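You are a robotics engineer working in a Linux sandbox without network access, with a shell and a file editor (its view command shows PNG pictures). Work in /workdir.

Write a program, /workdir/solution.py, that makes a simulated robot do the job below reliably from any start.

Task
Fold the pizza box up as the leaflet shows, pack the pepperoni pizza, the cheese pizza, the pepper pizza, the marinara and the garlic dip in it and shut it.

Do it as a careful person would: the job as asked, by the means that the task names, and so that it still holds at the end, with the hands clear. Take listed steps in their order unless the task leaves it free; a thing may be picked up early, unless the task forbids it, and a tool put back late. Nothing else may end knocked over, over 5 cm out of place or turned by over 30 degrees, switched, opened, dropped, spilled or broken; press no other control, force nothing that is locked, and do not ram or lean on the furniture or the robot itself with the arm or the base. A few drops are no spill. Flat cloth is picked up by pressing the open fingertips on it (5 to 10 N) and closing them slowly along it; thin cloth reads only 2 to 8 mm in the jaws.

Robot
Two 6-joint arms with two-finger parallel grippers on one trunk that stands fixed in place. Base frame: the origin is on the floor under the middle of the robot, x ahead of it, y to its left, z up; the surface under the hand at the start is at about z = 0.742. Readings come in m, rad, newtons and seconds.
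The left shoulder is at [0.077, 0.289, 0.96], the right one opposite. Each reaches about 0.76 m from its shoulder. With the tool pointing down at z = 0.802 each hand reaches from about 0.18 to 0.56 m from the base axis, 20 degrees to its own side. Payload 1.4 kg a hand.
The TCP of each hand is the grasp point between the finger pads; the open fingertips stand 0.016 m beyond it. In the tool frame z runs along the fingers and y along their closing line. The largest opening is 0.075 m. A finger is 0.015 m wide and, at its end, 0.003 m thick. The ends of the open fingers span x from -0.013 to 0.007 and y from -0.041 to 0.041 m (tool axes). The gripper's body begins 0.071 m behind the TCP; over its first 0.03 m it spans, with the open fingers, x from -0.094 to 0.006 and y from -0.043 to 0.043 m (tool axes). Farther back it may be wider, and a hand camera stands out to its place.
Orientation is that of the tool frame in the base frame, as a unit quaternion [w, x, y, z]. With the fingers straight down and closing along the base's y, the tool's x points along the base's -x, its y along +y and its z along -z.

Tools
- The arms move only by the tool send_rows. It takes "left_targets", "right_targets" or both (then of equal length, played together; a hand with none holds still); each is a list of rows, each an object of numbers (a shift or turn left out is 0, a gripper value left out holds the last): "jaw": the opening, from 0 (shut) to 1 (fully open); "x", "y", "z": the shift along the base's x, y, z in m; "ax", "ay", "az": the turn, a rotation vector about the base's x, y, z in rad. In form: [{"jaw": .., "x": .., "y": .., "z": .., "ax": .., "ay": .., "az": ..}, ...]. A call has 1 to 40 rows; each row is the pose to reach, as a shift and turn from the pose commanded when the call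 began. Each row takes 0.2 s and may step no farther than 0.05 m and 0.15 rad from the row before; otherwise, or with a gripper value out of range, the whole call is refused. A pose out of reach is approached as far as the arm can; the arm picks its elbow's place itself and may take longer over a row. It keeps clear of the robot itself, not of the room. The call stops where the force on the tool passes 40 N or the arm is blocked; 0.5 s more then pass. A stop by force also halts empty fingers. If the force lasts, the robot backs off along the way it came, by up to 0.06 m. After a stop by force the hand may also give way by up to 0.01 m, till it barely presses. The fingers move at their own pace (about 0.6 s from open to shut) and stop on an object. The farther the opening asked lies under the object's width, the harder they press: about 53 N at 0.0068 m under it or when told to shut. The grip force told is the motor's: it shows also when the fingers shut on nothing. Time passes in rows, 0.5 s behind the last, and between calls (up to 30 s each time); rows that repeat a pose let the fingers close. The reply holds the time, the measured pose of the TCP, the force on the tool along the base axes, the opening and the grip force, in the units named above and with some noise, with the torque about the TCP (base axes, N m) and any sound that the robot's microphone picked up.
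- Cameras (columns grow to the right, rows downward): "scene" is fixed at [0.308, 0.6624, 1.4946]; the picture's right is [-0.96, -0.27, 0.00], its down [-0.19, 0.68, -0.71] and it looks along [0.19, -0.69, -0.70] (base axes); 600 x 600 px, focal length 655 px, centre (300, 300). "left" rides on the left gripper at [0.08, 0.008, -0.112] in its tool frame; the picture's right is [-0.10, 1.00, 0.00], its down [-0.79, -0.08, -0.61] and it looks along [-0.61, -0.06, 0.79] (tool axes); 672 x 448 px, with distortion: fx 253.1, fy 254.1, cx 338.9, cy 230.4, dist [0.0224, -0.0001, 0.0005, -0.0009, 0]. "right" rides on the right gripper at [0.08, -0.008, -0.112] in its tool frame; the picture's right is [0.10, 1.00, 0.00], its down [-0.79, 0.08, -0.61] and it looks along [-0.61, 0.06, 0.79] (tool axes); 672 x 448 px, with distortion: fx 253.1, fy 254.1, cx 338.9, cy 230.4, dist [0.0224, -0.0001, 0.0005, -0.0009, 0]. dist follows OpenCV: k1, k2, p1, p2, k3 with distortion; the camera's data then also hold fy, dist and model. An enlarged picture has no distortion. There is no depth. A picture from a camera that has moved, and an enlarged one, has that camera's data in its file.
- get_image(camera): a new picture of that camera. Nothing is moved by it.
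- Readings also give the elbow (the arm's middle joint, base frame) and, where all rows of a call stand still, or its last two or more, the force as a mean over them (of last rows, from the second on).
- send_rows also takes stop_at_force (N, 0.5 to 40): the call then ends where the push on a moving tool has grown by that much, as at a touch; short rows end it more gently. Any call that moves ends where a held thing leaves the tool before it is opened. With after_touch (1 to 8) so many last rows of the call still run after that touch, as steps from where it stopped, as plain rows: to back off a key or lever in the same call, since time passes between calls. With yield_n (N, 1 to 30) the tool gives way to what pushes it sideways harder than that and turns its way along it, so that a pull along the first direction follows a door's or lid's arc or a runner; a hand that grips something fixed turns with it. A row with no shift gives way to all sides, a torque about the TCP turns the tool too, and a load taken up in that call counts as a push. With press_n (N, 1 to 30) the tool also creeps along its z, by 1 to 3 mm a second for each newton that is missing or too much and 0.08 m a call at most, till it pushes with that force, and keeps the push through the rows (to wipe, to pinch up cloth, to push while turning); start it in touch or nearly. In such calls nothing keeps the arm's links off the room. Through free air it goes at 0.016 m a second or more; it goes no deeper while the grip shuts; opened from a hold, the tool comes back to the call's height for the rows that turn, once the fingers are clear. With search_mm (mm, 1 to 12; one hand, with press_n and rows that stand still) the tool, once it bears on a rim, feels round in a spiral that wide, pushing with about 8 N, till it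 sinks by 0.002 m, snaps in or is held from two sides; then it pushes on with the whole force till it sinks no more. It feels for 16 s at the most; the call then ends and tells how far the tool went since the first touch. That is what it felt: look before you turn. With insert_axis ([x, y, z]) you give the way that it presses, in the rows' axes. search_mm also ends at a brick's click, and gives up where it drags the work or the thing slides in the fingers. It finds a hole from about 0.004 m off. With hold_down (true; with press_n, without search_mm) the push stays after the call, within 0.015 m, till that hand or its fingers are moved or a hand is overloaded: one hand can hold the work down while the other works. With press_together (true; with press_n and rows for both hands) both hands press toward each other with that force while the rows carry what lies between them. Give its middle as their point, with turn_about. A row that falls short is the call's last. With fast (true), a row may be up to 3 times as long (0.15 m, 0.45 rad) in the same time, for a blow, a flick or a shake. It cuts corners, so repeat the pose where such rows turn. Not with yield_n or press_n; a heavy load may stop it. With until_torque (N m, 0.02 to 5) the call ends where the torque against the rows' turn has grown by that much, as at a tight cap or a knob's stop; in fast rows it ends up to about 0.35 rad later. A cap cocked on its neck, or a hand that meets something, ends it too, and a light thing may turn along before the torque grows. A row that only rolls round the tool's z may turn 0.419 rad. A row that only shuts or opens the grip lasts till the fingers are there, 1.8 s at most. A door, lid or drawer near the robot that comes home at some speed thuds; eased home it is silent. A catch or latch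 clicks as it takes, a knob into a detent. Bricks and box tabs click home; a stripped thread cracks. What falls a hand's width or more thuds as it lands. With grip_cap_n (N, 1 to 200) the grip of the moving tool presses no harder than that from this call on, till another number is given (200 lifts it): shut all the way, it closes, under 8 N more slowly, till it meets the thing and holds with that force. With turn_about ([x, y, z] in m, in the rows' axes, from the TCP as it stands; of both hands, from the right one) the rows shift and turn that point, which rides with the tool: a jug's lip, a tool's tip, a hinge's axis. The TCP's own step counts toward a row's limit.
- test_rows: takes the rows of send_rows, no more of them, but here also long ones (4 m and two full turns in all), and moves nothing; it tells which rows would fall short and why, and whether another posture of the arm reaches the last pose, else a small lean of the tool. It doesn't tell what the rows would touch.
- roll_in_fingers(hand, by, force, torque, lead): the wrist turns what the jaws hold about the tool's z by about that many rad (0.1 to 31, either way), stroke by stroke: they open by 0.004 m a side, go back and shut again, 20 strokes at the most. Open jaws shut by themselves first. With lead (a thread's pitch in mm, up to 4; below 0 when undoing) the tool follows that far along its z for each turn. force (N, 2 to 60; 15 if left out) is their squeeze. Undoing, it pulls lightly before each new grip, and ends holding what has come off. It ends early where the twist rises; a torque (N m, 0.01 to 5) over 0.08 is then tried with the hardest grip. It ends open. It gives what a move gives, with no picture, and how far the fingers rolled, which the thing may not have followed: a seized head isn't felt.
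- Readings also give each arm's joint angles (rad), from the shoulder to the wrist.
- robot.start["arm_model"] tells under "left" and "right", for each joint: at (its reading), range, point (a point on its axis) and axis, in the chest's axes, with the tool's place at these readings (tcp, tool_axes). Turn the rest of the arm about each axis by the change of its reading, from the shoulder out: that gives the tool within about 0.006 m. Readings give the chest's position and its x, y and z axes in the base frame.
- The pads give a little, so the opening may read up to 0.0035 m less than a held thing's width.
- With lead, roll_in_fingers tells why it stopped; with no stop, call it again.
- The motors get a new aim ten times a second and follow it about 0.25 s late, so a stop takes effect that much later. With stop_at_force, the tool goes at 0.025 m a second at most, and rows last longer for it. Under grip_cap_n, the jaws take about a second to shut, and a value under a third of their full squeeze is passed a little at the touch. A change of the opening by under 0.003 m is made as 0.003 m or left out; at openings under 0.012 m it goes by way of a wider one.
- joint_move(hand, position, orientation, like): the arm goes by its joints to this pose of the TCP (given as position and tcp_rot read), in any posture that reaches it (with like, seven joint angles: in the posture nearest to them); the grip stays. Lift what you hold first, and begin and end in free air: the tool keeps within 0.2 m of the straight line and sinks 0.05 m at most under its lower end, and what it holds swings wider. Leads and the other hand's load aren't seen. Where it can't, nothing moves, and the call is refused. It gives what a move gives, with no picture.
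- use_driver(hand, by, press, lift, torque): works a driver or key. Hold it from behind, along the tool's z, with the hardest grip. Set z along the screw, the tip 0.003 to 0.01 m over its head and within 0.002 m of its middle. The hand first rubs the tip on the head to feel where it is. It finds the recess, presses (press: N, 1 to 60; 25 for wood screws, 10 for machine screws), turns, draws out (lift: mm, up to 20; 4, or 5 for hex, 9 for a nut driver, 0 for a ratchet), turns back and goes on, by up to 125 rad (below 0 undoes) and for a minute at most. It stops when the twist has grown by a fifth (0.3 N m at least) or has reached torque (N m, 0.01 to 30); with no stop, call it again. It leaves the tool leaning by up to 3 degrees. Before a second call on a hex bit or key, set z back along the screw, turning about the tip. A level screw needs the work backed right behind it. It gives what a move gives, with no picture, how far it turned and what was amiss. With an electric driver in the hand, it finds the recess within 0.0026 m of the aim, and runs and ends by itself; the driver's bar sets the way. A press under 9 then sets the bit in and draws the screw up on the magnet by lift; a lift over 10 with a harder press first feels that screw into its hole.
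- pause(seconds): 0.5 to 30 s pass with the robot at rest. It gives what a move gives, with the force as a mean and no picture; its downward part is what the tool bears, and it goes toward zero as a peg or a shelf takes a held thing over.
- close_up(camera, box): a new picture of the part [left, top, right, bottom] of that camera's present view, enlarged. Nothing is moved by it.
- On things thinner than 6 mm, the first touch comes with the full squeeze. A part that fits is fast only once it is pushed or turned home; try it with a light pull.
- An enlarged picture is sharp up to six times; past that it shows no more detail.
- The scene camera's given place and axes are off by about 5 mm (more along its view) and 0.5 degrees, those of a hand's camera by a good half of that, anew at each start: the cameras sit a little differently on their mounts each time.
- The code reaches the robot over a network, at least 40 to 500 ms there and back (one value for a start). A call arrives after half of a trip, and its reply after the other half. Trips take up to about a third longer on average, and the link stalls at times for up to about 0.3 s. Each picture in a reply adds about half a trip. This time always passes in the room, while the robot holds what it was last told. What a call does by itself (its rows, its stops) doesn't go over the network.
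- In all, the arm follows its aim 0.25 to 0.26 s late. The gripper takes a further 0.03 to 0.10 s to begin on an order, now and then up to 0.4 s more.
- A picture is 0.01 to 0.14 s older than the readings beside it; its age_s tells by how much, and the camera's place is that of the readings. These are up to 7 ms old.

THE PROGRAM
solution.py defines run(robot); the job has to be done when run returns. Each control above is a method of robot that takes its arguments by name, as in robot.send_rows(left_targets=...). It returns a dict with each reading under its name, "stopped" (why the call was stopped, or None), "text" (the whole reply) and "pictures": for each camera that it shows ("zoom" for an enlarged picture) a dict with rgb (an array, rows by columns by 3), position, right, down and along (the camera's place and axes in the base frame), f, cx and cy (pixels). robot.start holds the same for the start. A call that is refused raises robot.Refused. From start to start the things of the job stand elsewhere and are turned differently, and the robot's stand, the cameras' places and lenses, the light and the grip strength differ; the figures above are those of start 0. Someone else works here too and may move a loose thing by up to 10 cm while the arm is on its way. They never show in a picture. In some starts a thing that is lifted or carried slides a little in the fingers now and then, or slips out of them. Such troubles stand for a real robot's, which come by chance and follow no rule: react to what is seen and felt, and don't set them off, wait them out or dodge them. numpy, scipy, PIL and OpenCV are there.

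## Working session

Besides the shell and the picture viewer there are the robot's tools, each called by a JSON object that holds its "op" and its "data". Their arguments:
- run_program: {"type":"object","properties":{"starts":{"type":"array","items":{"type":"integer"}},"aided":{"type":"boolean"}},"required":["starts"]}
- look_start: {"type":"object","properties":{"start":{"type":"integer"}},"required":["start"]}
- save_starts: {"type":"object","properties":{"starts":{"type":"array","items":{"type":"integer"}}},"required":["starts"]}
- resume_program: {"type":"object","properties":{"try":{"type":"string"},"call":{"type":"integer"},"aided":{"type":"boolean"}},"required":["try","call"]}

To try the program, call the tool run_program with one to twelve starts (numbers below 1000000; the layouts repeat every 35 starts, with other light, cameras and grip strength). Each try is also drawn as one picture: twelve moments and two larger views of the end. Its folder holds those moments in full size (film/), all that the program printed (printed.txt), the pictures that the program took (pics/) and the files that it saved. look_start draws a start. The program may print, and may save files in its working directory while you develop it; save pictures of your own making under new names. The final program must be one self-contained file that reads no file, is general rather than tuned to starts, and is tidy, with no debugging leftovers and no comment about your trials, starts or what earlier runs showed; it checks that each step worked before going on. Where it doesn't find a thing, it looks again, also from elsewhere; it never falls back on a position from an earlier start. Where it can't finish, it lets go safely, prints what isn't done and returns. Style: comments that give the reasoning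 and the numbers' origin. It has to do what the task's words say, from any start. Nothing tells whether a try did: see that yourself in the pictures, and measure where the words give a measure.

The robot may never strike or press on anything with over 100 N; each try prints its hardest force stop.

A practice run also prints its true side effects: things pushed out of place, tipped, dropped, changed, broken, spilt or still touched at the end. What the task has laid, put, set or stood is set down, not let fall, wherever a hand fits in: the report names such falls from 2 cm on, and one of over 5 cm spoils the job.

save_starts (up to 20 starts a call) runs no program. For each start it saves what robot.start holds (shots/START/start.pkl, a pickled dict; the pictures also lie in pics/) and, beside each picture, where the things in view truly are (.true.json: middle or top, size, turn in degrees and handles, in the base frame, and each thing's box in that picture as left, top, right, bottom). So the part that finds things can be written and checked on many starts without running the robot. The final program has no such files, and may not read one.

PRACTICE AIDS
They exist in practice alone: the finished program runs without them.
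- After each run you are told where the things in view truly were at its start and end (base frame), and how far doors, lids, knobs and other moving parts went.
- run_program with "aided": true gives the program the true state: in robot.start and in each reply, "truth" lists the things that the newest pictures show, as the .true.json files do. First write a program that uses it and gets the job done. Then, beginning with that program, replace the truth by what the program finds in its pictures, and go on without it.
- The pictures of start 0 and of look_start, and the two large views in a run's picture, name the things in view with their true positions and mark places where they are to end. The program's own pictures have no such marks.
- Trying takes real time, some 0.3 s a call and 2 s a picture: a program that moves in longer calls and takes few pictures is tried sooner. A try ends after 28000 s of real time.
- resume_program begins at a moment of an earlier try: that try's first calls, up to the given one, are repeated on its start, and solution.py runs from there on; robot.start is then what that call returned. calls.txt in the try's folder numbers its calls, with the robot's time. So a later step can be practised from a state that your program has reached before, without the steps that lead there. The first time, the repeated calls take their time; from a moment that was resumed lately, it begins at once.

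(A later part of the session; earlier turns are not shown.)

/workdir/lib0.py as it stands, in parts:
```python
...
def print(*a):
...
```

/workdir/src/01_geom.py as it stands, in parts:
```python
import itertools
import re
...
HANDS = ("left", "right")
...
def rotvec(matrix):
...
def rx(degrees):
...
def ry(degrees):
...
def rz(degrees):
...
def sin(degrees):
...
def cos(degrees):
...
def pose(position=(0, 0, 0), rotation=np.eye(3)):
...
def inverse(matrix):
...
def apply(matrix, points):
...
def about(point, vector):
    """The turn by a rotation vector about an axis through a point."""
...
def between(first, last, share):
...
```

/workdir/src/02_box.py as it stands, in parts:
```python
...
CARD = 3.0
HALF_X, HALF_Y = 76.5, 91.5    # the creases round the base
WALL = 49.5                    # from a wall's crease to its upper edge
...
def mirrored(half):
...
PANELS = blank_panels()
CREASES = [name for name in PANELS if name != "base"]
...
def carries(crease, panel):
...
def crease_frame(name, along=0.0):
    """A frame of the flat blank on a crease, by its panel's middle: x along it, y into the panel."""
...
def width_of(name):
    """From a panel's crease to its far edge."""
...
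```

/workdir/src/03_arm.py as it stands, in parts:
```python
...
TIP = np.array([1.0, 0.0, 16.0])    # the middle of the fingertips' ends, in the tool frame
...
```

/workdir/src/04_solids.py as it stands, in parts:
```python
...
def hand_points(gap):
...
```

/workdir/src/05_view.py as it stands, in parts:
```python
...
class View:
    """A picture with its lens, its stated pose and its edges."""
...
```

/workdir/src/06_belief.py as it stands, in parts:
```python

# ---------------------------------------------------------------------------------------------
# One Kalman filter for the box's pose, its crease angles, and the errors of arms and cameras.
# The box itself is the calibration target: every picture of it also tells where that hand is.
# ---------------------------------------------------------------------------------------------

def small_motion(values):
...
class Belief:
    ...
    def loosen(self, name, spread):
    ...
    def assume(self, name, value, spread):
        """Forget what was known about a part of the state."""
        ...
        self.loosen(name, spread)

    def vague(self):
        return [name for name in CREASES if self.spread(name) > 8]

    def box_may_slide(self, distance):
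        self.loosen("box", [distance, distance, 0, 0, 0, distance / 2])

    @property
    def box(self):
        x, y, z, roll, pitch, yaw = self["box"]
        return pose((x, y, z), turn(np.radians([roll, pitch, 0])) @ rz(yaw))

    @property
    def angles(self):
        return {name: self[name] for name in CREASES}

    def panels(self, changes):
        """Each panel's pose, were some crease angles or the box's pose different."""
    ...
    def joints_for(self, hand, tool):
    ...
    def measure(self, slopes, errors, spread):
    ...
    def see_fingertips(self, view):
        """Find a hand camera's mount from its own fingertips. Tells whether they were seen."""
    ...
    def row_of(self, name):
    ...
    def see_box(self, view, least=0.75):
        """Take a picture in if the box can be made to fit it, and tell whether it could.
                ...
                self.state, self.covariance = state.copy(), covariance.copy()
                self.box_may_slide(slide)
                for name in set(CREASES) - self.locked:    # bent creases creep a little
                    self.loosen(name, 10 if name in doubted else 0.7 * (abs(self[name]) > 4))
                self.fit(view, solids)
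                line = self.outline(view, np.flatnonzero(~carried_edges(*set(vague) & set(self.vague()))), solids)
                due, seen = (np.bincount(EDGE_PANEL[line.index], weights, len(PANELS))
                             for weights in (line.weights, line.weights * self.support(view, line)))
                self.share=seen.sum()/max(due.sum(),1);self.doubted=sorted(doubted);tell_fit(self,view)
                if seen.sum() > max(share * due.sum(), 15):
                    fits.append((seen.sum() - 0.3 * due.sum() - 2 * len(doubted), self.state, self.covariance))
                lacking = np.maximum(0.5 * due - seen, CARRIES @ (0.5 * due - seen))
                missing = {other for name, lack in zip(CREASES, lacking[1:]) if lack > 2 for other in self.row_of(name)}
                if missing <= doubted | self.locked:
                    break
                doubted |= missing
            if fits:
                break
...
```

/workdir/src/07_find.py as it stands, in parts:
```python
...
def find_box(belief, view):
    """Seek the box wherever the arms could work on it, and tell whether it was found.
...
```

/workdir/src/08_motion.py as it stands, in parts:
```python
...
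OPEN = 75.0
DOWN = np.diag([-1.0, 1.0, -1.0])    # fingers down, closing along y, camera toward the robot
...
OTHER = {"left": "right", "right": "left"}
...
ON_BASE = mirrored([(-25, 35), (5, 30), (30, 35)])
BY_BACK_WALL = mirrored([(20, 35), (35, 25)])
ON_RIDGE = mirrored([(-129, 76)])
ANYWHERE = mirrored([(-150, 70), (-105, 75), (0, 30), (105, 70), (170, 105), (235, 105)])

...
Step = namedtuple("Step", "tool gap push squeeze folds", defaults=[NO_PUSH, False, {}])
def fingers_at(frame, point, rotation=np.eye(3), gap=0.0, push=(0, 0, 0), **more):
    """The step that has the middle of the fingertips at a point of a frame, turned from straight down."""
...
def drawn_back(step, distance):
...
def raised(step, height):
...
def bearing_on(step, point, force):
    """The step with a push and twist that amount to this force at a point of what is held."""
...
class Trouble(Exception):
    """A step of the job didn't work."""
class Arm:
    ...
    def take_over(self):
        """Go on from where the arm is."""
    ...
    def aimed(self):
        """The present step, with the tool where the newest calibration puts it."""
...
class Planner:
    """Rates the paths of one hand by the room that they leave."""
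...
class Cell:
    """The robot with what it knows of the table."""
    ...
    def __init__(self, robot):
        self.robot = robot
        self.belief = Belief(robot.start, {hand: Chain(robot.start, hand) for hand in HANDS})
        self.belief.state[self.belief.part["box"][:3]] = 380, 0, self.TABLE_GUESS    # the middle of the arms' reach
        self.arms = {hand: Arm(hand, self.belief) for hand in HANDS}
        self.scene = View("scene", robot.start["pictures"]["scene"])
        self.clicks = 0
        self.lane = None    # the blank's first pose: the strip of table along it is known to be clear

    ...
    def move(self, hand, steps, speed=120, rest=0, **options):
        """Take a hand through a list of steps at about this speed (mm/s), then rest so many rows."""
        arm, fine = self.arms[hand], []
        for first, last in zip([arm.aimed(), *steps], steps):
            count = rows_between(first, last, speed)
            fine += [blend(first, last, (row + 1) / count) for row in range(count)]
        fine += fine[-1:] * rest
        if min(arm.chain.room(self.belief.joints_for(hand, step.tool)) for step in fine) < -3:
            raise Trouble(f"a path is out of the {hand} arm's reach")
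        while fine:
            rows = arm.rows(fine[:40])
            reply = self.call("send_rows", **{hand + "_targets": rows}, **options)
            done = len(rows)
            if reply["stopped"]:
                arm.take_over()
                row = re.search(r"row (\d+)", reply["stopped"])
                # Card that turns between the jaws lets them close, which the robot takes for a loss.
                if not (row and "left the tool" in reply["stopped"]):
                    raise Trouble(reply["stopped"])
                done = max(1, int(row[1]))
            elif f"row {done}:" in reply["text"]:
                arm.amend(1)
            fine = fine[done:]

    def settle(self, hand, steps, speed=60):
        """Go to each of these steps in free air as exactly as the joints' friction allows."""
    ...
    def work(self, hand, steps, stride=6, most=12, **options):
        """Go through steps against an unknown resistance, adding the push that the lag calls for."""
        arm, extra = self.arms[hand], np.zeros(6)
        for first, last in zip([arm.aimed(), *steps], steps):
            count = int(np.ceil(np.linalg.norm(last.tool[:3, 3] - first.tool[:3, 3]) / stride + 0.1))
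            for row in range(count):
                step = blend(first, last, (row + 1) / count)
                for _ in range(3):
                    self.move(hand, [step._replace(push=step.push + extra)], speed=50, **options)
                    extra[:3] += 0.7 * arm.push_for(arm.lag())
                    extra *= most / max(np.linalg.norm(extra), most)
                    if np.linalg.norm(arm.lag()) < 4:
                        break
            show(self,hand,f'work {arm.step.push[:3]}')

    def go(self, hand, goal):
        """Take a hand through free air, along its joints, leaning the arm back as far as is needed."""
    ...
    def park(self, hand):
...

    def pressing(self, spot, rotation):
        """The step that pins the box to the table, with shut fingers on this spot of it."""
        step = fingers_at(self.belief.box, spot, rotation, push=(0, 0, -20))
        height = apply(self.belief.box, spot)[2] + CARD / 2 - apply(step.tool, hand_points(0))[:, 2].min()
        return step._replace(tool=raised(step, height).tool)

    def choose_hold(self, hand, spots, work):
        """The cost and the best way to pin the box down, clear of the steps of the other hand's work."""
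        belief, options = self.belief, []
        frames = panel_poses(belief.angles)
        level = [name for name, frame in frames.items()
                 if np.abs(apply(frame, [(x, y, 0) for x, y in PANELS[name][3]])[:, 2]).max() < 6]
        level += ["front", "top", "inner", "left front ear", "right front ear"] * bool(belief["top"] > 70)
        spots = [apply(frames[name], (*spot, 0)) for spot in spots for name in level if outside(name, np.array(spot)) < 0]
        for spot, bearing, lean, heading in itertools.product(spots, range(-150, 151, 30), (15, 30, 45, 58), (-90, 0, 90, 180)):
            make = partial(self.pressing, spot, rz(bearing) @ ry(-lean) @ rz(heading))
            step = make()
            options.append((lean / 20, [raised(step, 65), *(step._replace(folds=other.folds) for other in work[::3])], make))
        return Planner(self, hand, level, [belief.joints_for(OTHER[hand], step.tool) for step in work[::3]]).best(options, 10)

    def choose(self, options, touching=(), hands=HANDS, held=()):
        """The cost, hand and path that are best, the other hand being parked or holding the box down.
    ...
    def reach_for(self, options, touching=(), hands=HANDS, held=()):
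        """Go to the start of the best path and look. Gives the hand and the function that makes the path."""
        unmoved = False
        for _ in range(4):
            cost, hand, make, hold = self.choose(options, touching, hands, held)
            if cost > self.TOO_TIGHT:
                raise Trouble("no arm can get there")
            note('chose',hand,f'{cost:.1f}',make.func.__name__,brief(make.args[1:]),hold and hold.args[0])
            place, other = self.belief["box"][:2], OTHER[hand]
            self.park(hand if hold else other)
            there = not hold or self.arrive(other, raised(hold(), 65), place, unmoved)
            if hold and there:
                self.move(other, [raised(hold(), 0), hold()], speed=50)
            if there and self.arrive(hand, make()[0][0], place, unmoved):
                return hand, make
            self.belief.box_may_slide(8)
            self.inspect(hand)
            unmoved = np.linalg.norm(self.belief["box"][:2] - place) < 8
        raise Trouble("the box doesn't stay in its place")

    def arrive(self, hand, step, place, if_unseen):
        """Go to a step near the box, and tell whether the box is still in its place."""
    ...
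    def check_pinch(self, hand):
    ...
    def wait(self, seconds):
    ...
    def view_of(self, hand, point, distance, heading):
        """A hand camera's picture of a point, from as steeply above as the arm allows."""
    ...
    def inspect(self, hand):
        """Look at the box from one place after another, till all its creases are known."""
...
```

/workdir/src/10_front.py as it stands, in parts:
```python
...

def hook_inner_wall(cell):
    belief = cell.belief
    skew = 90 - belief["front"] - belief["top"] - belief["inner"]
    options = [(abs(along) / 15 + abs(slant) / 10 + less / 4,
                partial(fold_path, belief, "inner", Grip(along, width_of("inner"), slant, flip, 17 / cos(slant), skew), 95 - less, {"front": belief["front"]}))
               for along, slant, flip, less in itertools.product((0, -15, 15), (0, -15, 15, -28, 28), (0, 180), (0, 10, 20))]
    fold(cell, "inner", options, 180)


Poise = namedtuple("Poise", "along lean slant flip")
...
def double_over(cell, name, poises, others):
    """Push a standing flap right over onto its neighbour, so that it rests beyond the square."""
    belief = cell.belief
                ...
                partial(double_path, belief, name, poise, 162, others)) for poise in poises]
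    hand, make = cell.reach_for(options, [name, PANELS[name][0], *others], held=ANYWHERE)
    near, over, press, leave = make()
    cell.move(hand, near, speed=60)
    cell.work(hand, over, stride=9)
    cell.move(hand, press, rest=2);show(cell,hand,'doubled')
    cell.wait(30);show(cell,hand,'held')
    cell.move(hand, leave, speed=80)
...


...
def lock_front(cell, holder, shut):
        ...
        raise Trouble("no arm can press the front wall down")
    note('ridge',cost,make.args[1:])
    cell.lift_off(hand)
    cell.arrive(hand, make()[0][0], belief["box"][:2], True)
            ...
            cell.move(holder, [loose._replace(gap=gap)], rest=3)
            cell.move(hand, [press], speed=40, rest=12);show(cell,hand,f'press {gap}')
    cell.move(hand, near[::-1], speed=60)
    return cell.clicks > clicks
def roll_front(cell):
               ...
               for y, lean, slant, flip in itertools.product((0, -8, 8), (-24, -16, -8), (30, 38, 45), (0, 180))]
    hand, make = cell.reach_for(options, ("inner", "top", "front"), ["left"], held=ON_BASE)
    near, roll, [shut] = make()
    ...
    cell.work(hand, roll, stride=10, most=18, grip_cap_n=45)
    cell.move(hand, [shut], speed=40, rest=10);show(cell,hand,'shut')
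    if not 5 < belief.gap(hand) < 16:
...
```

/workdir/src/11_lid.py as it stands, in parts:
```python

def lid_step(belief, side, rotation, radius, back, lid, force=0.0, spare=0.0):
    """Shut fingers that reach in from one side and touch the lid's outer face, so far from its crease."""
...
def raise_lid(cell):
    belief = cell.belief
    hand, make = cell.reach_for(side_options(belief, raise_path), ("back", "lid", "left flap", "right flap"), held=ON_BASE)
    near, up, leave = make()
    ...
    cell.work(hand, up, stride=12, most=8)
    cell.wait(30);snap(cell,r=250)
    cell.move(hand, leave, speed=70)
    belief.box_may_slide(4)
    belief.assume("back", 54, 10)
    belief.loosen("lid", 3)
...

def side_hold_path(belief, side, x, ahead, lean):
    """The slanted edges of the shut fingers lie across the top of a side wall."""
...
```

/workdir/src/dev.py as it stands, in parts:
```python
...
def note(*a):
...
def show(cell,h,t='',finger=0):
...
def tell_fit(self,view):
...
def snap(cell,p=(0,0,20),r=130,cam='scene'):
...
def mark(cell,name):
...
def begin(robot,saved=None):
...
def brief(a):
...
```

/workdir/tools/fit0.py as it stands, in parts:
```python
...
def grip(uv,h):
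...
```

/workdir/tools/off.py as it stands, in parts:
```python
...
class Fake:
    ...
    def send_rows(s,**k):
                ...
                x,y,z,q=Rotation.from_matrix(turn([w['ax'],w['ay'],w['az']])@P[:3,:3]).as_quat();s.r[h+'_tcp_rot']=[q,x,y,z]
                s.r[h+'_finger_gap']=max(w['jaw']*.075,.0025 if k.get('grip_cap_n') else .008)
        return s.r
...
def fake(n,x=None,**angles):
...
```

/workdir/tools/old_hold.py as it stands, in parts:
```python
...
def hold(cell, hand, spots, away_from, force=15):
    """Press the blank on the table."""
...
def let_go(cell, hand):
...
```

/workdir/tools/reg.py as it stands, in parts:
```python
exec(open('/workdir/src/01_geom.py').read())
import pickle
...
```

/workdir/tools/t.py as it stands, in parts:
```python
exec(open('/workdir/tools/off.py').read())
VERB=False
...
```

View /workdir/v/m.png

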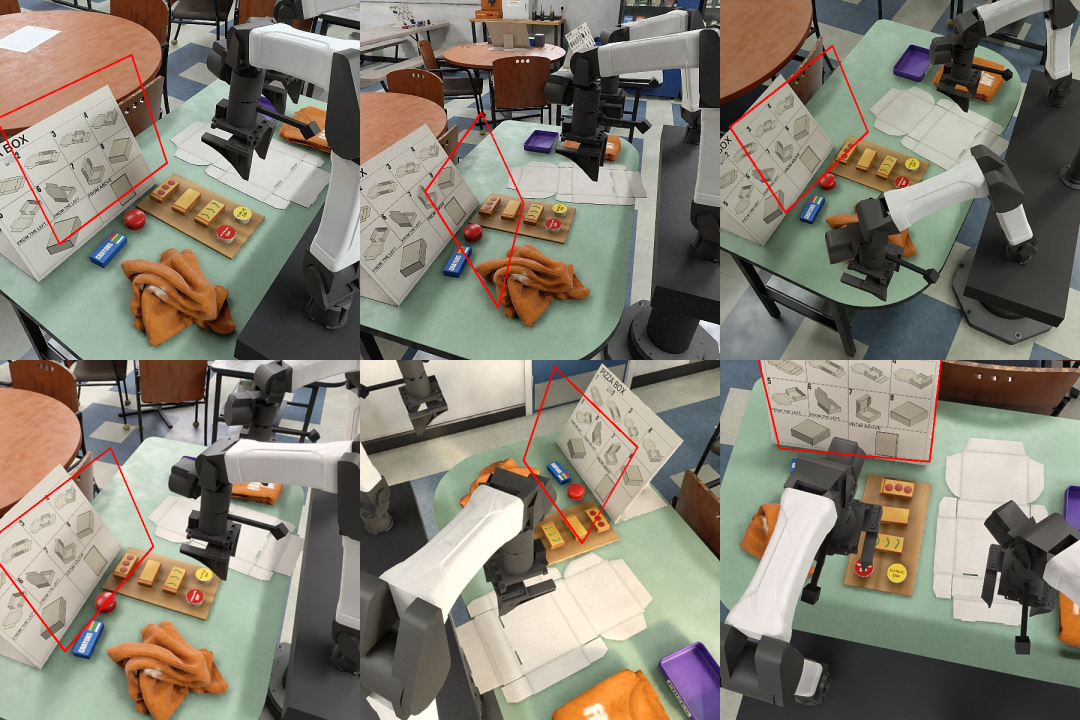

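```bash
cd /workdir && python3 - <<'E'
import re
def sub(f,a,b,n=1):
    s=open(f).read();assert a in s,(f,a);open(f,'w').write(s.replace(a,b,n))
f='src/06_belief.py'
sub(f,'''    @property
    def angles(self):''','''    def put_box(self, place):
        self.state[self.part["box"][[0, 1, 5]]] = *place[:2, 3], np.degrees(rotvec(place[:3, :3])[2])

    @property
    def angles(self):''')
sub(f,'tell_fit(self,view)\n','tell_fit(self,view)    # DEV\n')
f='src/08_motion.py'
sub(f,'''BY_BACK_WALL = mirrored([(20, 35), (35, 25)])
ON_RIDGE = mirrored([(-129, 76)])
''','')
sub(f,'''        level += ["front", "top", "inner", "left front ear", "right front ear"] * bool(belief["top"] > 70)
''','')
sub(f,"f'work {arm.step.push[:3]}')\n","f'work {arm.step.push[:3]}')    # DEV\n")
sub(f,"hold and hold.args[0])\n","hold and hold.args[0])    # DEV\n")
sub(f,'''    def pressing(self, spot, rotation):''','''    def let_go(self):
        """After trouble: ease off, open up and back away, the holding hand last."""
        for hand in sorted(HANDS, key=lambda hand: hand != self.last_moved):
            self.arms[hand].take_over()
            step = self.arms[hand].aimed()
            if apply(step.tool, TIP)[2] < self.belief["box"][2] + 120:
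                step = step._replace(gap=min(self.belief.gap(hand) + 25 * step.squeeze, OPEN), squeeze=False)
                with contextlib.suppress(Trouble):
                    self.move(hand, [step, drawn_back(step, 60)], speed=50)

    def pressing(self, spot, rotation):''')
sub(f,'''        arm, fine = self.arms[hand], []
''','''        arm, fine, self.last_moved = self.arms[hand], [], hand
''')
sub(f,'''        self.clicks = 0
''','''        self.clicks, self.last_moved = 0, None
''')
sub('src/01_geom.py','import itertools','import contextlib\nimport itertools')
E
cat > src/09_fold.py <<'E'
# ---------------------------------------------------------------------------------------------
# Moving the box about by a side wall. The wrists bend little, so each part of the job needs the
# box at its own distance.
# ---------------------------------------------------------------------------------------------

Grip = namedtuple("Grip", "along radius slant flip depth skew")


def pinch_step(belief, name, grip, folds, skew=0.0, spare=0.0):
    """The hand on a panel, with the creases at these angles.

    The fingers cross the panel's edge at (along, radius) of its crease's frame and reach that
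    depth over it, slanted in its plane from square to the crease. With a skew the panel stands
    across the jaws: its edge on the outer pad, and the inner fingertip on its face.
    """
    frame = (belief.panels(folds)[name] @ crease_frame(name, grip.along)
             @ pose((0, grip.radius, -CARD / 2), rx(skew - 90) @ ry(grip.slant)))
    gap = grip.depth * cos(grip.slant) * np.tan(np.radians(skew)) + CARD / cos(skew)
    return fingers_at(frame, (0, -gap / 2, -grip.depth), rz(grip.flip), min(gap + spare, OPEN),
                      squeeze=not spare, folds=folds)


def spaced(first, last, spacing=15):
    return np.linspace(first, last, 2 + int(abs(last - first) / spacing))


def carry_path(belief, wall, grip, stages):
    """Hold the box by a wall and take it through these poses and crease angles."""
    around = pinch_step(belief, wall, grip, {}, spare=20)
    held = [pinch_step(belief, wall, grip, stage) for stage in [{}, *stages]]
    free = pinch_step(belief, wall, grip, stages[-1], spare=20)
    return [drawn_back(around, grip.depth + 20), around], held, [free, drawn_back(free, grip.depth + 20)]


def take_wall(cell, options):
    """Pinch a side wall. Gives the hand and the rest of the best of these carrying paths."""
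    hand, make = cell.reach_for(options, touching=HANDS)
    near, held, leave = make()
    cell.move(hand, near, speed=60)
    cell.move(hand, held[:1], rest=4, grip_cap_n=50)
    cell.check_pinch(hand)
    return hand, held[1:], leave


def slide_path(belief, wall, grip, goal):
    return carry_path(belief, wall, grip, [{"box": between(belief.box, goal, share)} for share in (0.5, 1)])


def slide_options(belief, goal):
    """The hand grips toward the back, where the middle of the box's weight lies."""
    return [(abs(along - 40) / 30 + abs(slant) / 15, partial(slide_path, belief, wall, Grip(s * along, WALL, slant, flip, 23, 0), goal))
            for (wall, s), along, slant, flip in itertools.product(zip(HANDS, (1, -1)), (0, -35, 35), (0, -15, 15, -30, 30), (0, 180))
            if belief[wall] > 60]


def slide_box(cell, goal):
    hand, held, leave = take_wall(cell, slide_options(cell.belief, goal))
    cell.move(hand, held, speed=80)
    cell.work(hand, held[-1:], most=4)
    cell.move(hand, leave, speed=80)
    cell.belief.put_box(goal)
    cell.belief.box_may_slide(6)
    cell.inspect(hand)


def in_lane(cell, x, yaw=None, left=0):
    """A pose of the box on its first line or to the left of it, with its middle this far ahead of the robot."""
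    place = cell.lane @ pose(((x - cell.lane[0, 3]) / cell.lane[0, 0], left, 0))
    return pose((*place[:2, 3], cell.belief["box"][2]), place[:3, :3] if yaw is None else rz(yaw))


def make_room(cell, places, rate, leeway=40):
    """Slide the box to the place that a task rates best. The first is preferred, and so is staying within its leeway."""
    belief, here = cell.belief, cell.belief.box
    least, best = np.inf, here
    for place in [here, *places]:
        cost = 10 * np.linalg.norm(place[:2, 3] - places[0][:2, 3]) / leeway + 10 * (place is not here)
        if cost < least:
            belief.put_box(place)
            cost += rate()[0]
            belief.put_box(here)
        if cost < least and place is not here:
            cost += cell.choose(slide_options(belief, place), HANDS)[0]
        if cost < least:
            least, best = cost, place
    if best is not here:
        slide_box(cell, best)


def approach(cell, distance, leeway, *task, **more):
    """Bring the box to about this distance, or to wherever a task has room, and reach for it."""
    places = [in_lane(cell, distance + share * leeway) for share in (0, -0.5, 0.5, -1, 1, 1.5)]
    make_room(cell, places, partial(cell.choose, *task, **more), leeway)
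    return cell.reach_for(*task, **more)


# ---------------------------------------------------------------------------------------------
# Folding. A crease takes about 0.15 N m. Pushed with a fingertip, that bends the soft arm by
# centimetres; turned in a pinch, by a degree. So flaps are pinched wherever the wrist allows.
# ---------------------------------------------------------------------------------------------

KEPT = 0.6       # the share of a bend that a crease keeps ...
SETTING = 30     # ... when it has been held for so many seconds
FARTHEST = 155   # a crease bends no farther


def prise_path(belief, name, tilt, along, lean, flip, dip):
    """One fingertip pins the blank, the other pad catches a flap's edge, and the hand tips over.

    The outer tip first dips to the table, which is a card's thickness or 2.3 degrees lower. Card slips at
    0.4 of its load, so the arm pushes inward to share the squeeze between the pinning tip and the table.
    """
    frame, width = belief.box @ crease_frame(name, along), width_of(name)
    gap, spare, force = OPEN - 1, 5, 28
    pin = np.array([0, spare + width - gap, CARD / 2 + 5.5 * sin(abs(lean))])

    def step(angle, span, down=0, inward=0):
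        step = fingers_at(frame, pin + rx(angle) @ (0, span / 2, 0), rx(angle) @ ry(lean) @ rz(flip), span)
        return bearing_on(step, apply(frame, pin + (0, 12 * (angle < 0), 0)), frame[:3, :3] @ (0, -inward, -down))

    def gripping(angle, inward):
        span = -pin[1] * cos(angle) + np.sqrt(width ** 2 - (pin[1] * sin(angle)) ** 2)
        return step(angle, span, force, inward)._replace(gap=span - 18)

    over, free = step(-dip, gap), step(tilt, gap)
    lift = [gripping(share * tilt, 6.5 - 2 * share) for share in (0, 0.5, 1)]
    return ([raised(over, 25), raised(over, 8)], [over, step(-dip, gap, force)], [gripping(-dip, 8.5)], lift,
            [step(tilt, gap, force), free, raised(free, 25)])


def prise(cell, name, places, distance, dip):
    """Bend a flap that lies flat far enough for a finger to get at its edge."""
    belief = cell.belief
    options = [(abs(along) / 30 + abs(lean), partial(prise_path, belief, name, 27, along, lean, flip, dip))
               for along, lean, flip in itertools.product(places, (0, -12, 12), (0, 180))]
    hand, make = approach(cell, *distance, options, touching=(name, PANELS[name][0]))
    near, down, catch, lift, leave = make()
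    cell.settle(hand, near[1:])
    cell.move(hand, down, speed=50)
    cell.move(hand, catch, rest=2, grip_cap_n=19)
    show(cell,hand,'caught')    # DEV
    cell.move(hand, lift, speed=70)
    cell.wait(SETTING)
    show(cell,hand,'lifted')    # DEV
    cell.move(hand, leave[:1], speed=20, rest=2)
    cell.move(hand, leave[1:], speed=80)
    belief.box_may_slide(6)
    belief.assume(name, 25, 10)
    cell.inspect(hand)


def fold_path(belief, name, grip, farthest, others, weight_at=None):
    first, final = belief[name], KEPT * farthest

    def step(angle, skew=0.0):
        step = pinch_step(belief, name, grip, {**others, name: angle}, skew)
        return step if weight_at is None else bearing_on(step, apply(belief.box, weight_at), (0, 0, -4))

    around = pinch_step(belief, name, grip, {}, grip.skew, 18)
    shut = pinch_step(belief, name, grip, {}, grip.skew)
    upright = [step(first + grip.skew - skew, skew) for skew in spaced(grip.skew, 0)[1:]]
    over = [step(angle) for angle in spaced(first + grip.skew, farthest)[1:]]
    back = [step(angle) for angle in spaced(farthest, final)[1:]]
    free = pinch_step(belief, name, grip, {**others, name: final}, spare=30)
    return ([drawn_back(around, grip.depth + 20), around], [shut] + upright, over,
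            back + [raised(back[-1], 0), free, drawn_back(free, grip.depth + 20)])


def fold(cell, name, hand, make, grip_force, hold=SETTING):
    """Pinch a flap, bend it beyond its place and hold it while the crease sets."""
    belief = cell.belief
    near, upright, over, leave = make()
    cell.settle(hand, near)
    cell.move(hand, upright[:1], rest=2, grip_cap_n=25)
    cell.move(hand, upright[1:], speed=50, rest=2)
    cell.check_pinch(hand)
    cell.move(hand, over, speed=90, grip_cap_n=grip_force)
    show(cell,hand,'over')    # DEV
    cell.wait(hold)
    cell.move(hand, leave, speed=90)
    belief.box_may_slide(6)
    for crease, angle in leave[-1].folds.items():
        belief.assume(crease, angle, 10 if carries(name, crease) else 3)
    cell.inspect(hand)


def fold_flap(cell, name, farthest, attempt):
    """Fold a side wall or one of the lid's flaps, which has to lie well within reach for that."""
    belief = cell.belief
    places = np.array((0, -1, 1, -2, 2)) * (20 if "flap" in name else 25)
    distance = (400, 80) if name in HANDS else (252, 20)
    if belief[name] < 15:    # the wrist's true tilt is uncertain by a degree, so each attempt tries another
        prise(cell, name, places, distance, (3.3 if name == "lip" else 4.1) + (0, -0.9, 0.9)[attempt % 3])
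    if belief[name] < 15:
        return
    ears = {ear: -22 for ear in CREASES if PANELS[ear][0] == name}    # they meet the blank and bend back
    depth = np.clip(width_of(name) * sin(belief[name]) - 2, 10, 20)
    options = [(abs(along) / 30 + abs(slant) / 8 + abs(lean) / 8,
                partial(fold_path, belief, name, Grip(along, width_of(name), slant, flip, depth, max(0, 90 - lean - belief[name])), farthest, ears))
               for along, slant, flip, lean in itertools.product(places, (0, -15, 15, -28, 28), (0, 180), (0, 8, -8))]
    fold(cell, name, *approach(cell, *distance, options, [name]), 40)


def fold_ear(cell, name, farthest, attempt):
    """Turn an ear in by its upper edge; where the wrist can't turn that far, a part of the way."""
    belief, wall = cell.belief, PANELS[name][0]
    up = np.sign(crease_frame(name)[1, 0] * crease_frame(name)[1, 3])    # the way along the crease to the top edge
    options = [(abs(slant) / 8 + less / 3,
                partial(fold_path, belief, name, Grip(up * 22, 40, up * 90 + slant, flip, 23, 0), farthest + 3 * attempt - less,
                        {wall: 88}, crease_frame(wall)[:3, 3]))
               for slant, flip, less in itertools.product((0, -15, 15), (0, 180), (0, 10, 25, 45, 60))
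               if KEPT * (farthest - less) > belief[name] + 12 or less == 0]
    fold(cell, name, *approach(cell, 400, 60, options, [name], held=ANYWHERE), 45)


def tipped(box, crease, angle):
    """The box's pose when it is tipped over one of the base's creases."""
    frame = crease_frame(crease)
    return box @ about(frame[:3, 3], -np.radians(angle) * frame[:3, 0])


def tip_path(belief, wall, grip, crease, farthest):
    first, final = belief[crease], 0.5 * farthest
    stages = [{"box": tipped(belief.box, crease, angle), crease: max(angle, first)} for angle in spaced(0, farthest)[1:]]
    stages += [{"box": tipped(belief.box, crease, angle), crease: max(angle, final)} for angle in spaced(farthest, 0)[1:]]
    return carry_path(belief, wall, grip, stages)


def tip_box(cell, crease, farthest, distance, hold):
    """Tip the box by a side wall, so that the table bends the panels beyond a crease."""
    belief = cell.belief
    options = [(abs(along) / 30 + abs(slant) / 15 + less,
                partial(tip_path, belief, wall, Grip(along, WALL, slant, flip, 28, 0), crease, farthest - less))
               for wall, along, slant, flip, less in itertools.product(HANDS, (0, -35, 35), (0, -15, 15, -30, 30, -48, 48), (0, 180), (0, 10, 20))]
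    make_room(cell, [in_lane(cell, distance + more) for more in (0, -30, 30)], partial(cell.choose, options, HANDS))
    hand, held, leave = take_wall(cell, options)
    cell.move(hand, held[:len(held) // 2], speed=80)
    show(cell,hand,'tipped');snap(cell,r=250)    # DEV
    cell.wait(hold)
    cell.move(hand, held[len(held) // 2:] + leave, speed=80)
    belief.box_may_slide(8)
    for name in belief.row_of(crease):
        belief.loosen(name, 3)
    belief.assume(crease, leave[-1].folds[crease], 10)
    cell.inspect(hand)


E
python3 - <<'E'
s=open('/workdir/old/src_v9/10_front.py').read()
s='''# ---------------------------------------------------------------------------------------------
# The front wall, which rolls over the front ears and locks into the base.
# ---------------------------------------------------------------------------------------------

'''+s[s.index('def hook_inner_wall'):]
def sub(a,b):
    global s
    assert a in s,a;s=s.replace(a,b,1)
sub('''def hook_inner_wall(cell):
''','''def hook_inner_wall(cell):
    """Stand the inner wall up; its crease is the weakest of the three, so it takes the whole bend."""
''')
sub('skew = 90 - belief["front"] - belief["top"] - belief["inner"]','skew = max(0, 90 - belief["front"] - belief["top"] - belief["inner"])')
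sub('fold(cell, "inner", options, 180)','fold(cell, "inner", *approach(cell, 420, 20, options, ["inner"]), 25, hold=0)')
sub('hand, make = cell.reach_for(options, [name, PANELS[name][0], *others], held=ANYWHERE)','hand, make = approach(cell, 420, 30, options, [name, PANELS[name][0], *others], held=ANYWHERE)')
sub(";show(cell,hand,'doubled')\n    cell.wait(30);show(cell,hand,'held')","\n    cell.wait(SETTING)\n    show(cell,hand,'doubled')    # DEV")
sub("    note('ridge',cost,make.args[1:])\n","    note('ridge',cost,make.args[1:])    # DEV\n")
sub(";show(cell,hand,f'press {gap}')\n","""
            show(cell,hand,f'press {gap}')    # DEV
    # The tabs hold by friction alone and click before they are quite home.
    cell.move(holder, [loose._replace(gap=12)], rest=3)
    cell.move(hand, [hard], speed=40)
    cell.wait(SETTING)
    show(cell,hand,'home')    # DEV
""")
sub('hand, make = cell.reach_for(options, ("inner", "top", "front"), ["left"], held=ON_BASE)','hand, make = approach(cell, 420, 30, options, ("inner", "top", "front"), ["left"], held=ON_BASE)')
sub(";show(cell,hand,'shut')","\n    show(cell,hand,'shut')    # DEV")
s+='''

def fold_front(cell, attempt):
    """Take the front wall on from whatever state it is in."""
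    belief = cell.belief

    def bend():
        return belief["top"] + belief["inner"]

    if belief["front"] + bend() < 15:
        tip_box(cell, "front", 70, 400, 0)
    if bend() < 30:
        hook_inner_wall(cell)
    if 30 <= bend() < 82:
        poises = [Poise(*values) for values in itertools.product((0, -15, 15), (0, -10, -20), (0, -15, 15, -30, 30), (0, 180))]
        double_over(cell, "inner", poises, {"front": 3, "top": 6})
    if bend() >= 82:
        roll_front(cell)
'''
open('/workdir/src/10_front.py','w').write(s)
E
grep -h "inner\|front" runs/034_start10/log.txt | sed -n 1,14p | cut -c1-170; grep -n "def take_over" -A8 src/08_motion.py | head -3
```

```text
chose right 22.3 fold_path (left front ear (22 40 90 0 23 0) 128 {L:88} (0 92 0)) (170, 105)
chose right 19.1 fold_path (right front ear (-22 40 -90 180 23 0) 93 {R:88} (0 -92 0)) (170, 105)
chose right 2.6 fold_path (right front ear (-22 40 -90 0 23 0) 138 {R:88} (0 -92 0)) (170, 105)
chose left 7.8 tip_path (left (35 50 -15 0 28 0) front 60) None
#165 tipped l tip [-37.8  88.2 117.2] err [-1.2 -4.   3.2] F [-0.9 -0.3  2.2] gap 2.1/53 T front=52 L=85 lfe=84 R=86 box=(346 -166 811 y-3 t60)
  look 169_left q=0.89  T front=22 L=87 lfe=76 rfe=81 box=(381 -164 737 y-4 t0)
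chose right 25.0 fold_path (inner (0 47 0 0 17 68) 95 {front:22}) None
#185 over r tip [-114.1   -2.5   50.6] err [ 0.4 -2.5  2.8] F [-3.2 -1.7  1.4] gap 2.4/24 T front=27 inner=79 L=85 top=11 box=(413 -162 737 y-4 t0)
  look 188_right q=0.97  T front=17 inner=38 lfe=75 box=(415 -163 737 y-4 t0)
#201 work [ 0.6 -0.2  0.7] l tip [-148.6   -2.2   49.1] err [ 2.8 -2.2  3.4] F [-1.3  0.8 -1.3] gap 0.0/36 T front=19 inner=44
#207 work [0.7 1.2 0.6] l tip [-130.3    1.4   64.4] err [-1.8  1.4 -2.5] F [-1.   0.6  0.3] gap 0.0/36 T front=28 inner=50 lfe=76 top=4 box=(415 -163 738 y-4 t1)
#214 work [ 2.3 -0.5 -0.7] l tip [-104.     2.    74.2] err [-1.8  2.  -2.4] F [-3.2  1.   0.4] gap 3.4/0 T front=46 inner=61 L=81 lfe=79 R=85 rfe=82 top=7
#218 work [ 2.5 -1.6 -3.3] l tip [-83.8   0.8  63.2] err [2.8 0.8 0.1] F [-2.9  2.   2.4] gap 49.9/0 T front=72 inner=72 L=80 lfe=86 R=84 rfe=87 top=9 box=(415 -163 737 y
#221 work [ 1.  -1.3 -4.2] l tip [-71.8   0.1  54. ] err [ 0.4  0.1 -0.4] F [-1.3  0.8  3.4] gap 50.1/1 T front=83 inner=80 lfe=88 rfe=88 top=10
70:    def take_over(self):
71-        """Go on from where the arm is."""
72-        self.command = read_pose(self.belief.reading, self.hand)
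```

```bash
cd /workdir && python3 - <<'E'
s=open('/workdir/old/src_v9/11_lid.py').read()
s='''

# ---------------------------------------------------------------------------------------------
# The lid. It takes about 1 N, and so does sliding the box, so the other hand always holds against.
# ---------------------------------------------------------------------------------------------

'''+s[s.index('def lid_step'):s.index('def side_hold_path')]
s=s.replace("cell.wait(30);snap(cell,r=250)","cell.wait(SETTING)\n    snap(cell,r=250)    # DEV").replace('belief.assume("back", 54, 10)','belief.assume("back", 48, 10)')
s=s.replace('hand, make = cell.reach_for(side_options','hand, make = approach(cell, 340, 50, side_options')
s+='''def side_hold_path(belief, side, ahead, lean):
    """The slanted edges of the shut fingers lie across the top of a side wall."""
    point = apply(belief.box, (-40, side * HALF_Y, WALL))
    rotation = belief.box[:3, :3] @ rz(side * (ahead - 90)) @ ry(-lean) @ rz(180) @ DOWN
    step = Step(pose(point, rotation) @ pose((16, 0, -4)), 0)
    return [raised(step, 50), raised(step, 5)], [bearing_on(step, point, belief.box[:3, :3] @ (0, -side, -15))]


def backstop_path(belief, side, lean, heading):
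    """Shut fingers that stand on the table right behind the back wall, opposite the hand that tucks the lip in."""
    y = side * (45 + WALL * np.tan(np.radians(lean)))
    step = fingers_at(belief.box, (0, y, 0), rx(side * lean) @ rz(heading), folds={"back": 88, "lid": 52})
    points = apply(inverse(belief.box) @ step.tool, hand_points(0))
    lowest = points[:, 2].min()
    shift = HALF_X + 5 - points[points[:, 2] < lowest + WALL + 3, 0].min(), 0, -CARD / 2 - lowest
    step = step._replace(tool=pose(belief.box[:3, :3] @ shift) @ step.tool)
    away = step._replace(tool=pose(12 * belief.box[:3, 0]) @ step.tool)
    return [raised(away, 75), raised(away, 10), raised(step, 5)], [bearing_on(step, apply(step.tool, TIP), (0, 0, -14))]


def shut_path(belief, side, lean, ahead):
    """The open jaws reach in from one side: the rear fingertip pushes the lid, the front one catches and tucks the lip."""
    def step(back, lid, radius, gap=OPEN - 1, roll=0, tuck=0.0, spare=0.0):
        folds = {"back": back, "lid": lid}
        panel = belief.panels(folds)["lid"]
        frame = pose(apply(panel, (HALF_X + WALL + radius, side * 58, 0)), belief.box[:3, :3] @ ry(-roll) @ rz(side * ahead))
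        step = fingers_at(frame, (-gap / 2, 0, 0), rz(-side * 90) @ ry(-lean), gap, folds=folds)
        points = apply(step.tool, hand_points(gap))
        points = apply(inverse(panel), points[apply(inverse(frame), points)[:, 0] > -1])
        depth = points[(side * points[:, 1] < HALF_Y) & (points[:, 0] < 272), 2].max() + CARD / 2 + spare
        return step._replace(tool=pose(-depth * panel[:3, 2]) @ step.tool,
                             push=np.r_[(not spare) * panel[:3, 2] + tuck * belief.box[:3, 0], 0, 0, 0])

    back, lid = belief["back"], belief["lid"]
    behind = step(back, lid, 115, spare=8)
    swing = [step(*angles, 117) for angles in ((back, lid), (70, lid + 5), (88, 25)) if sum(angles) >= back + lid]
    # The lip has to pass the inner wall while the lid is still 20 degrees open.
    tuck = [step(87, 61, 100, 68, 12, 0.5), step(87, 69, 80, 65, 10, 2), step(87, 80, 80, 64, 9, 2)]
    press = [step(87, 81, 80, roll=4), step(87, 95, 100, roll=-8)]
    return [drawn_back(behind, 55), behind], swing + [step(88, 52, 120, 68, 10)], tuck, press


def plan_shutting(cell):
    """The cost, the hand that pushes, and what makes its path and the other hand's two."""
    belief, plans = cell.belief, [(np.inf, None, None, None, None)]
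    for hand, side in zip(HANDS, (1, -1)):
        def beside(steps, touching, options):
            planner = Planner(cell, OTHER[hand], touching, [belief.joints_for(hand, step.tool) for step in steps])
            return planner.best((dislike, sum(make(), []), make) for dislike, make in options)

        cost, _, push, _ = cell.choose([(abs(ahead) / 5 + abs(lean - 46) / 5, partial(shut_path, belief, side, lean, ahead))
                                        for lean, ahead in itertools.product((36, 42, 50), (0, 12, -12))], ("lid", "lip"), [hand])
        if push:
            _, swing, tuck, press = push()
            more, hold = beside(swing, [OTHER[hand]], [(ahead / 15 + (40 - lean) / 4, partial(side_hold_path, belief, -side, ahead, lean))
                                                       for ahead, lean in itertools.product((0, 15, 30), (33, 40))])
            most, stop = beside(swing[-1:] + tuck + press, ("back", "lid", "left back ear", "right back ear", "base"),
                                [(lean / 15 + abs(abs(heading) - 90) / 10, partial(backstop_path, belief, side, lean, heading))
                                 for lean, heading in itertools.product((10, 20, 30, 38), (90, -90, 70, -70, 110, -110))])
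            plans.append((cost + more + most, hand, push, hold, stop))
    return min(plans, key=lambda plan: plan[0])


def shut_lid(cell, attempt):
    belief = cell.belief
    make_room(cell, [in_lane(cell, x, yaw) for x in (360, 330, 390) for yaw in (0, 20, -20)], partial(plan_shutting, cell), 60)
    cost, hand, push, hold, stop = plan_shutting(cell)
    note('shut',cost,hand,[brief(m.args[1:]) for m in (push,hold,stop) if m])    # DEV
    if cost > cell.TOO_TIGHT:
        raise Trouble("the arms have no room to shut the lid")
    other, place = OTHER[hand], belief["box"][:2]
    cell.park(hand)
    if not cell.arrive(other, hold()[0][0], place, True):
        raise Trouble("the box has moved")
    (over, on), (near, swing, tuck, press), (behind, down) = hold(), push(), stop()
    cell.move(other, over + on, speed=50, rest=2)
    cell.go(hand, near[0])
    cell.move(hand, near, speed=60)
    cell.work(hand, swing, stride=30, most=3)
    for name, angle in swing[-1].folds.items():
        belief.assume(name, angle, 3)
    cell.move(other, [over[1], drawn_back(over[1], 80)], speed=50)
    cell.go(other, behind[0])
    snap(cell,cam=other)    # DEV
    cell.move(other, behind + down, speed=50, rest=2)
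    show(cell,other,'stop');snap(cell,cam=hand);mark(cell,'swung')    # DEV
    for s in tuck+press: cell.work(hand, [s], stride=12, most=3);snap(cell,cam=hand)    # DEV
    cell.wait(2 * SETTING)
    cell.move(hand, [raised(press[-1], 12)], speed=10)
    snap(cell,cam=hand)    # DEV
    cell.move(other, behind[::-1], speed=50)
    cell.move(hand, [drawn_back(raised(press[-1], 12), 90)], speed=60)
    snap(cell,cam=hand)    # DEV
    belief.box_may_slide(8)
    belief.assume("back", 86, 2)
    belief.assume("lid", 93, 3)
    belief.assume("lip", 86, 3)
    cell.inspect(hand)


'''
open('/workdir/src/11_lid.py','w').write(s)
E
cat > src/14_main.py <<'E'
# ---------------------------------------------------------------------------------------------
# The job. Every step ends with a look at the box, and is repeated till that shows it done.
# ---------------------------------------------------------------------------------------------

def survey(cell):
    """Find the blank, and by it the errors of both arms and all cameras."""
    belief = cell.belief
    find_box(belief, cell.scene)
    for hand in HANDS:
        belief.see_fingertips(View(hand, cell.robot.start["pictures"][hand]))
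    for hand, s in zip(HANDS, (1, -1)):
        cell.lane = belief.box
        cell.inspect(hand)
        for point, heading in (((-40, s * 80, 0), s * 30), ((90, s * 70, 0), -s * 30), ((60, -s * 70, 0), -s * 60)):
            view = cell.view_of(hand, apply(belief.box, point), 200, heading)
            belief.see_fingertips(view)
            belief.see_box(view)
    cell.lane = belief.box


def lift_lid(cell, attempt):
    if cell.belief["back"] + cell.belief["lid"] < 22:
        tip_box(cell, "back", 60, 340, SETTING)
    raise_lid(cell)


# A step is done when its measure is good; after a second attempt, fair will do.
Job = namedtuple("Job", "text action measure good fair")


def jobs(cell):
    belief = cell.belief

    def angle(*names):
        return lambda: sum(belief[name] for name in names)

    # The ears must pass under the rolled front wall, and the lid's side flaps inside the walls.
    for side in HANDS:
        yield Job(f"fold the {side} side up", partial(fold_flap, cell, side, FARTHEST), angle(side), 82, 76)
    for ear in ("left front ear", "right front ear"):
        yield Job(f"fold the {ear} in", partial(fold_ear, cell, ear, 138), angle(ear), 70, 62)
    for ear in ("right back ear", "left back ear"):
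        yield Job(f"fold the {ear} in", partial(fold_ear, cell, ear, 152), angle(ear), 84, 76)
    yield Job("roll the front wall over and lock it", partial(fold_front, cell), lambda: bool(belief.locked), True, True)
    for side in HANDS:
        yield Job(f"fold the lid's {side} flap", partial(fold_flap, cell, side + " flap", FARTHEST), angle(side + " flap"), 86, 82)
    # The lip is left springy: its pressure on the inner wall is what keeps the lid shut.
    yield Job("fold the lid's front flap", partial(fold_flap, cell, "lip", 112), angle("lip"), 58, 50)
    yield Job("raise the back wall and the lid", partial(lift_lid, cell), angle("back", "lid"), 42, 35)
    yield Job("shut the lid", partial(shut_lid, cell), angle("back", "lid"), 175, 171)


def insist(cell, job):
    for attempt in range(5):
        try:
            job.action(attempt)
        except (Trouble, cell.robot.Refused) as trouble:
            print(f"Trouble when trying to {job.text}: {trouble}")
            note('TROUBLE',job.text,trouble)    # DEV
            cell.let_go()
            cell.belief.box_may_slide(12)
            cell.inspect(cell.last_moved)
        note(f'JOB {job.text} #{attempt} -> {job.measure():.0f}')    # DEV
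        if job.measure() >= (job.fair if attempt else job.good):
            return
    raise Trouble("five attempts have failed")


def run(robot):
    cell = Cell(robot)
    left_to_do = list(jobs(cell))
    try:
        survey(cell)
        while left_to_do:
            insist(cell, left_to_do[0])
            del left_to_do[0]
    except (Trouble, robot.Refused) as trouble:
        print(f"Stopped: {trouble}. Not done: {'; '.join(job.text for job in left_to_do)}.")
        cell.let_go()
    for hand in HANDS:
        with contextlib.suppress(Trouble, robot.Refused):
            cell.park(hand)
E
cat >> src/dev.py <<'E'
def play(robot,first=0,last=99,saved=None):
    cell=begin(robot,saved)
    if not saved: survey(cell);mark(cell,'0')
    for i,job in list(enumerate(jobs(cell)))[first:last]:
        insist(cell,job);mark(cell,str(i+1))
    return cell
E
cat > tools/all.py <<'E'
# all.py first last layouts... : the jobs offline, with ideal results
import sys,time
exec(open('/workdir/tools/off.py').read());VERB=False
_mv=Cell.move
def _move(s,h,steps,*a,**k):
    _mv(s,h,steps,*a,**k)
    if steps[-1].push[2]<-22 and steps[-1].gap==0: s.clicks+=2
    if steps[-1].squeeze and 'inner' in steps[-1].folds: s.belief.reading[h+'_finger_gap']=.009
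Cell.move=_move
def _ins(s,h):
    _insp(s,h)
    if s.belief['inner']>50 and s.belief['inner']<60: s.belief.state[s.belief.part['inner']]=38
    if s.belief['front']==30: s.belief.state[s.belief.part['front']]=22
_insp=Cell.inspect;Cell.inspect=_ins
for n in map(int,sys.argv[1:]):
    out=[];t=time.time()
    def note(*a):
        if a[0]=='chose': out.append(f"{a[3].split('_')[0]}:{a[1][0]}{float(a[2]):.0f}"+(a[4][a[4].rindex('('):].split()[0]+')' if 'slide' in a[3] else ''))
        elif a[0][:3]=='JOB': out.append('|')
        else: out.append(' '.join(brief(x) for x in a))
    c=fake(n);c.belief.covariance*=.01;p=c.belief['box'][[0,1,5]].round()
    try:
        for j in jobs(c):
            if 'pack' not in j.text: insist(c,j)
    except Trouble as e: out.append(f'FAIL {e}')
    print(n,p,' '.join(out),f'{time.time()-t:.0f}s',flush=True)
E
cat tools/load.py; timeout 550 python3 tools/all.py 10
```

```text
import glob,pickle,os,sys,time
exec(''.join(open(f).read() for f in sorted(glob.glob('/workdir/src/[0-9]*.py'))))
np.set_printoptions(precision=1,suppress=True,linewidth=200)
note=print
def recs(d):
    f=open(d+'/rec.pkl','rb');R=[]
    while True:
        try: R.append(pickle.load(f))
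        except EOFError: return R
def newest(): return max(glob.glob('/workdir/runs/*'),key=os.path.getmtime)
Trouble when trying to fold the right side up: no arm can get there
Trouble when trying to fold the right side up: no arm can get there
Trouble when trying to fold the right side up: no arm can get there
Trouble when trying to fold the right side up: no arm can get there
Trouble when trying to fold the right side up: no arm can get there
10 [ 381. -158.   -4.] prise:r0 fold:r1 | prise:r12 TROUBLE fold the right side up no arm can get there | TROUBLE fold the right side up no arm can get there | TROUBLE fold the right side up no arm can get there | TROUBLE fold the right side up no arm can get there | TROUBLE fold the right side up no arm can get there | FAIL five attempts have failed 85s
```

```bash
cd /workdir && grep -h "chose\|look" runs/032_start10/log.txt | sed -n 1,22p | cut -c1-150; cat > /tmp/a.py <<'E'
exec(open('tools/off.py').read())
for a in (25,32):
    c=fake(10,left=91,right=a,left_front_ear=-22,left_back_ear=-22)
    make_room=lambda *a:None
    try: fold_flap(c,'right',155,0)
    except Trouble as e: print(e)
E
python3 /tmp/a.py
```

```text
  look 000_scene q=0.98 E dbox=[ 2.   4.8 -0.1  0.6] T box=(381 -158 737 y-4 t0)
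  look 003_left q=0.97 E dbox=[-0.7  1.1  1.6  0.7] 
  look 005_left q=0.97 E dbox=[0.7 3.8 0.4 0.6] 
  look 007_left q=0.87  
  look 009_left q=0.94  
  look 012_right q=0.97  
  look 014_right q=0.97 E dbox=[-2.2  1.5 -0.7  0.6] 
  look 016_right q=0.98  
  look 018_right q=0.96  
chose right 0.1 prise_path (left 50 40 0 0 0)
  look 021_right q=0.97  
  look 027_right q=0.96  T L=19 box=(382 -165 737 y-3 t0)
chose right 1.0 fold_path (left (0 50 0 0 15 62) 155 {lfe:-22 lbe:-22})
  look 029_right q=0.96  
  look 037_right q=0.97  T L=92 lfe=-26 box=(383 -164 737 y-3 t0)
chose right 21.3 prise_path (right 50 40 0 12 180)
  look 039_right q=0.97  
  look 045_right q=0.98  T R=20 box=(383 -161 737 y-4 t0)
chose right 16.4 fold_path (right (0 50 15 180 12 66) 155 {rfe:-22 rbe:-22})
  look 047_right q=0.97  
  look 055_right q=0.96 E rbe=-22?(-21) T R=90 rbe=-21 rfe=-21 box=(382 -160 737 y-4 t0)
  look 057_right q=0.96  
  > room 23(J5@12) trunk 54@0 other 303@12 card -1@1 clutter -6@1 /21 cost 235
no arm can get there
  > room 23(J5@11) trunk 52@0 other 304@11 card 1@11 clutter -3@1 /20 cost 262
no arm can get there
```

```bash
cd /workdir && cat > tools/sub.py <<'E'
def sub(f,a,b,n=1):
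    import glob
    f=glob.glob(f'/workdir/src/{f}*')[0];s=open(f).read();assert a in s,(f,a);open(f,'w').write(s.replace(a,b,n))
E
python3 - <<'E'
exec(open('/workdir/tools/sub.py').read())
sub('09','''    depth = np.clip(width_of(name) * sin(belief[name]) - 2, 10, 20)
    options = [(abs(along) / 30 + abs(slant) / 8 + abs(lean) / 8,
                partial(fold_path, belief, name, Grip(along, width_of(name), slant, flip, depth, max(0, 90 - lean - belief[name])), farthest, ears))
               for along, slant, flip, lean in itertools.product(places, (0, -15, 15, -28, 28), (0, 180), (0, 8, -8))]
''','''    width, options = width_of(name), []
    for along, slant, flip, lean, less in itertools.product(places, (0, -15, 15, -28, 28), (0, 180), (0, 8, -8), (0, 3, 6)):
        depth = max(min(width * sin(belief[name]) - 2, 20) - less, 10)
        grip = Grip(along, width, slant, flip, depth, max(0, 90 - lean - belief[name]))
        options.append((abs(along) / 30 + abs(slant) / 8 + abs(lean) / 8 + less, partial(fold_path, belief, name, grip, farthest, ears)))
''')
sub('09','belief.assume(name, 25, 10)','belief.assume(name, 22, 10)')
E
(timeout 570 python3 tools/all.py 10 0 2 > /tmp/o1 &  timeout 570 python3 tools/all.py 7 12 19 > /tmp/o2; wait); grep -hv "^Trouble" /tmp/o1 /tmp/o2 | sed 's/TROUBLE [^|]*there |/X/g'
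```

```text
10 [ 381. -158.   -4.] prise:r0 fold:r1 | prise:r12 fold:r42 | fold:r29 | slide:r0(400) fold:r20 | fold:r14 | fold:r9 | fold:r39 | X X X X X FAIL five attempts have failed 133s
0 [ 313. -191.   -6.] prise:r0 fold:r1 | slide:r0(400) prise:r12 fold:r41 | slide:r0(370) fold:r28 | slide:r0(400) fold:r19 | fold:r6 | fold:r9 | fold:r35 | slide:r0(340) fold:r40 | slide:r0(400) fold:r12 | tip:r4 fold:r0 double:l2 X X X X X FAIL five attempts have failed 193s
7 [ 356. -136.  -15.] prise:r0 fold:r1 | prise:r12 slide:r0(400) fold:r76 | fold:l23 | fold:l3 | fold:r25 | fold:r3 | fold:r4 | X X X X X FAIL five attempts have failed 130s
12 [350. -38.  -7.] prise:l0 fold:r3 | prise:r12 fold:l15 | slide:r0(400) fold:l23 | fold:l1 | slide:r0(460) fold:r24 | slide:r0(400) fold:r2 | fold:r4 | fold:l12 | tip:r2 fold:r2 double:r1 roll:l3 ridge 3 (-55 20 0) | slide:l0(252) prise:l13 fold:r20 | prise:r2 fold:l32 | prise:r14 slide:l0(232) fold:r52 | slide:l0(370) tip:r4 slide:l0(340) raise:l2 | slide:l1(360) shut 21 left ((1 36 12) (-1 0 33) (1 30 -90)) | 304s
```

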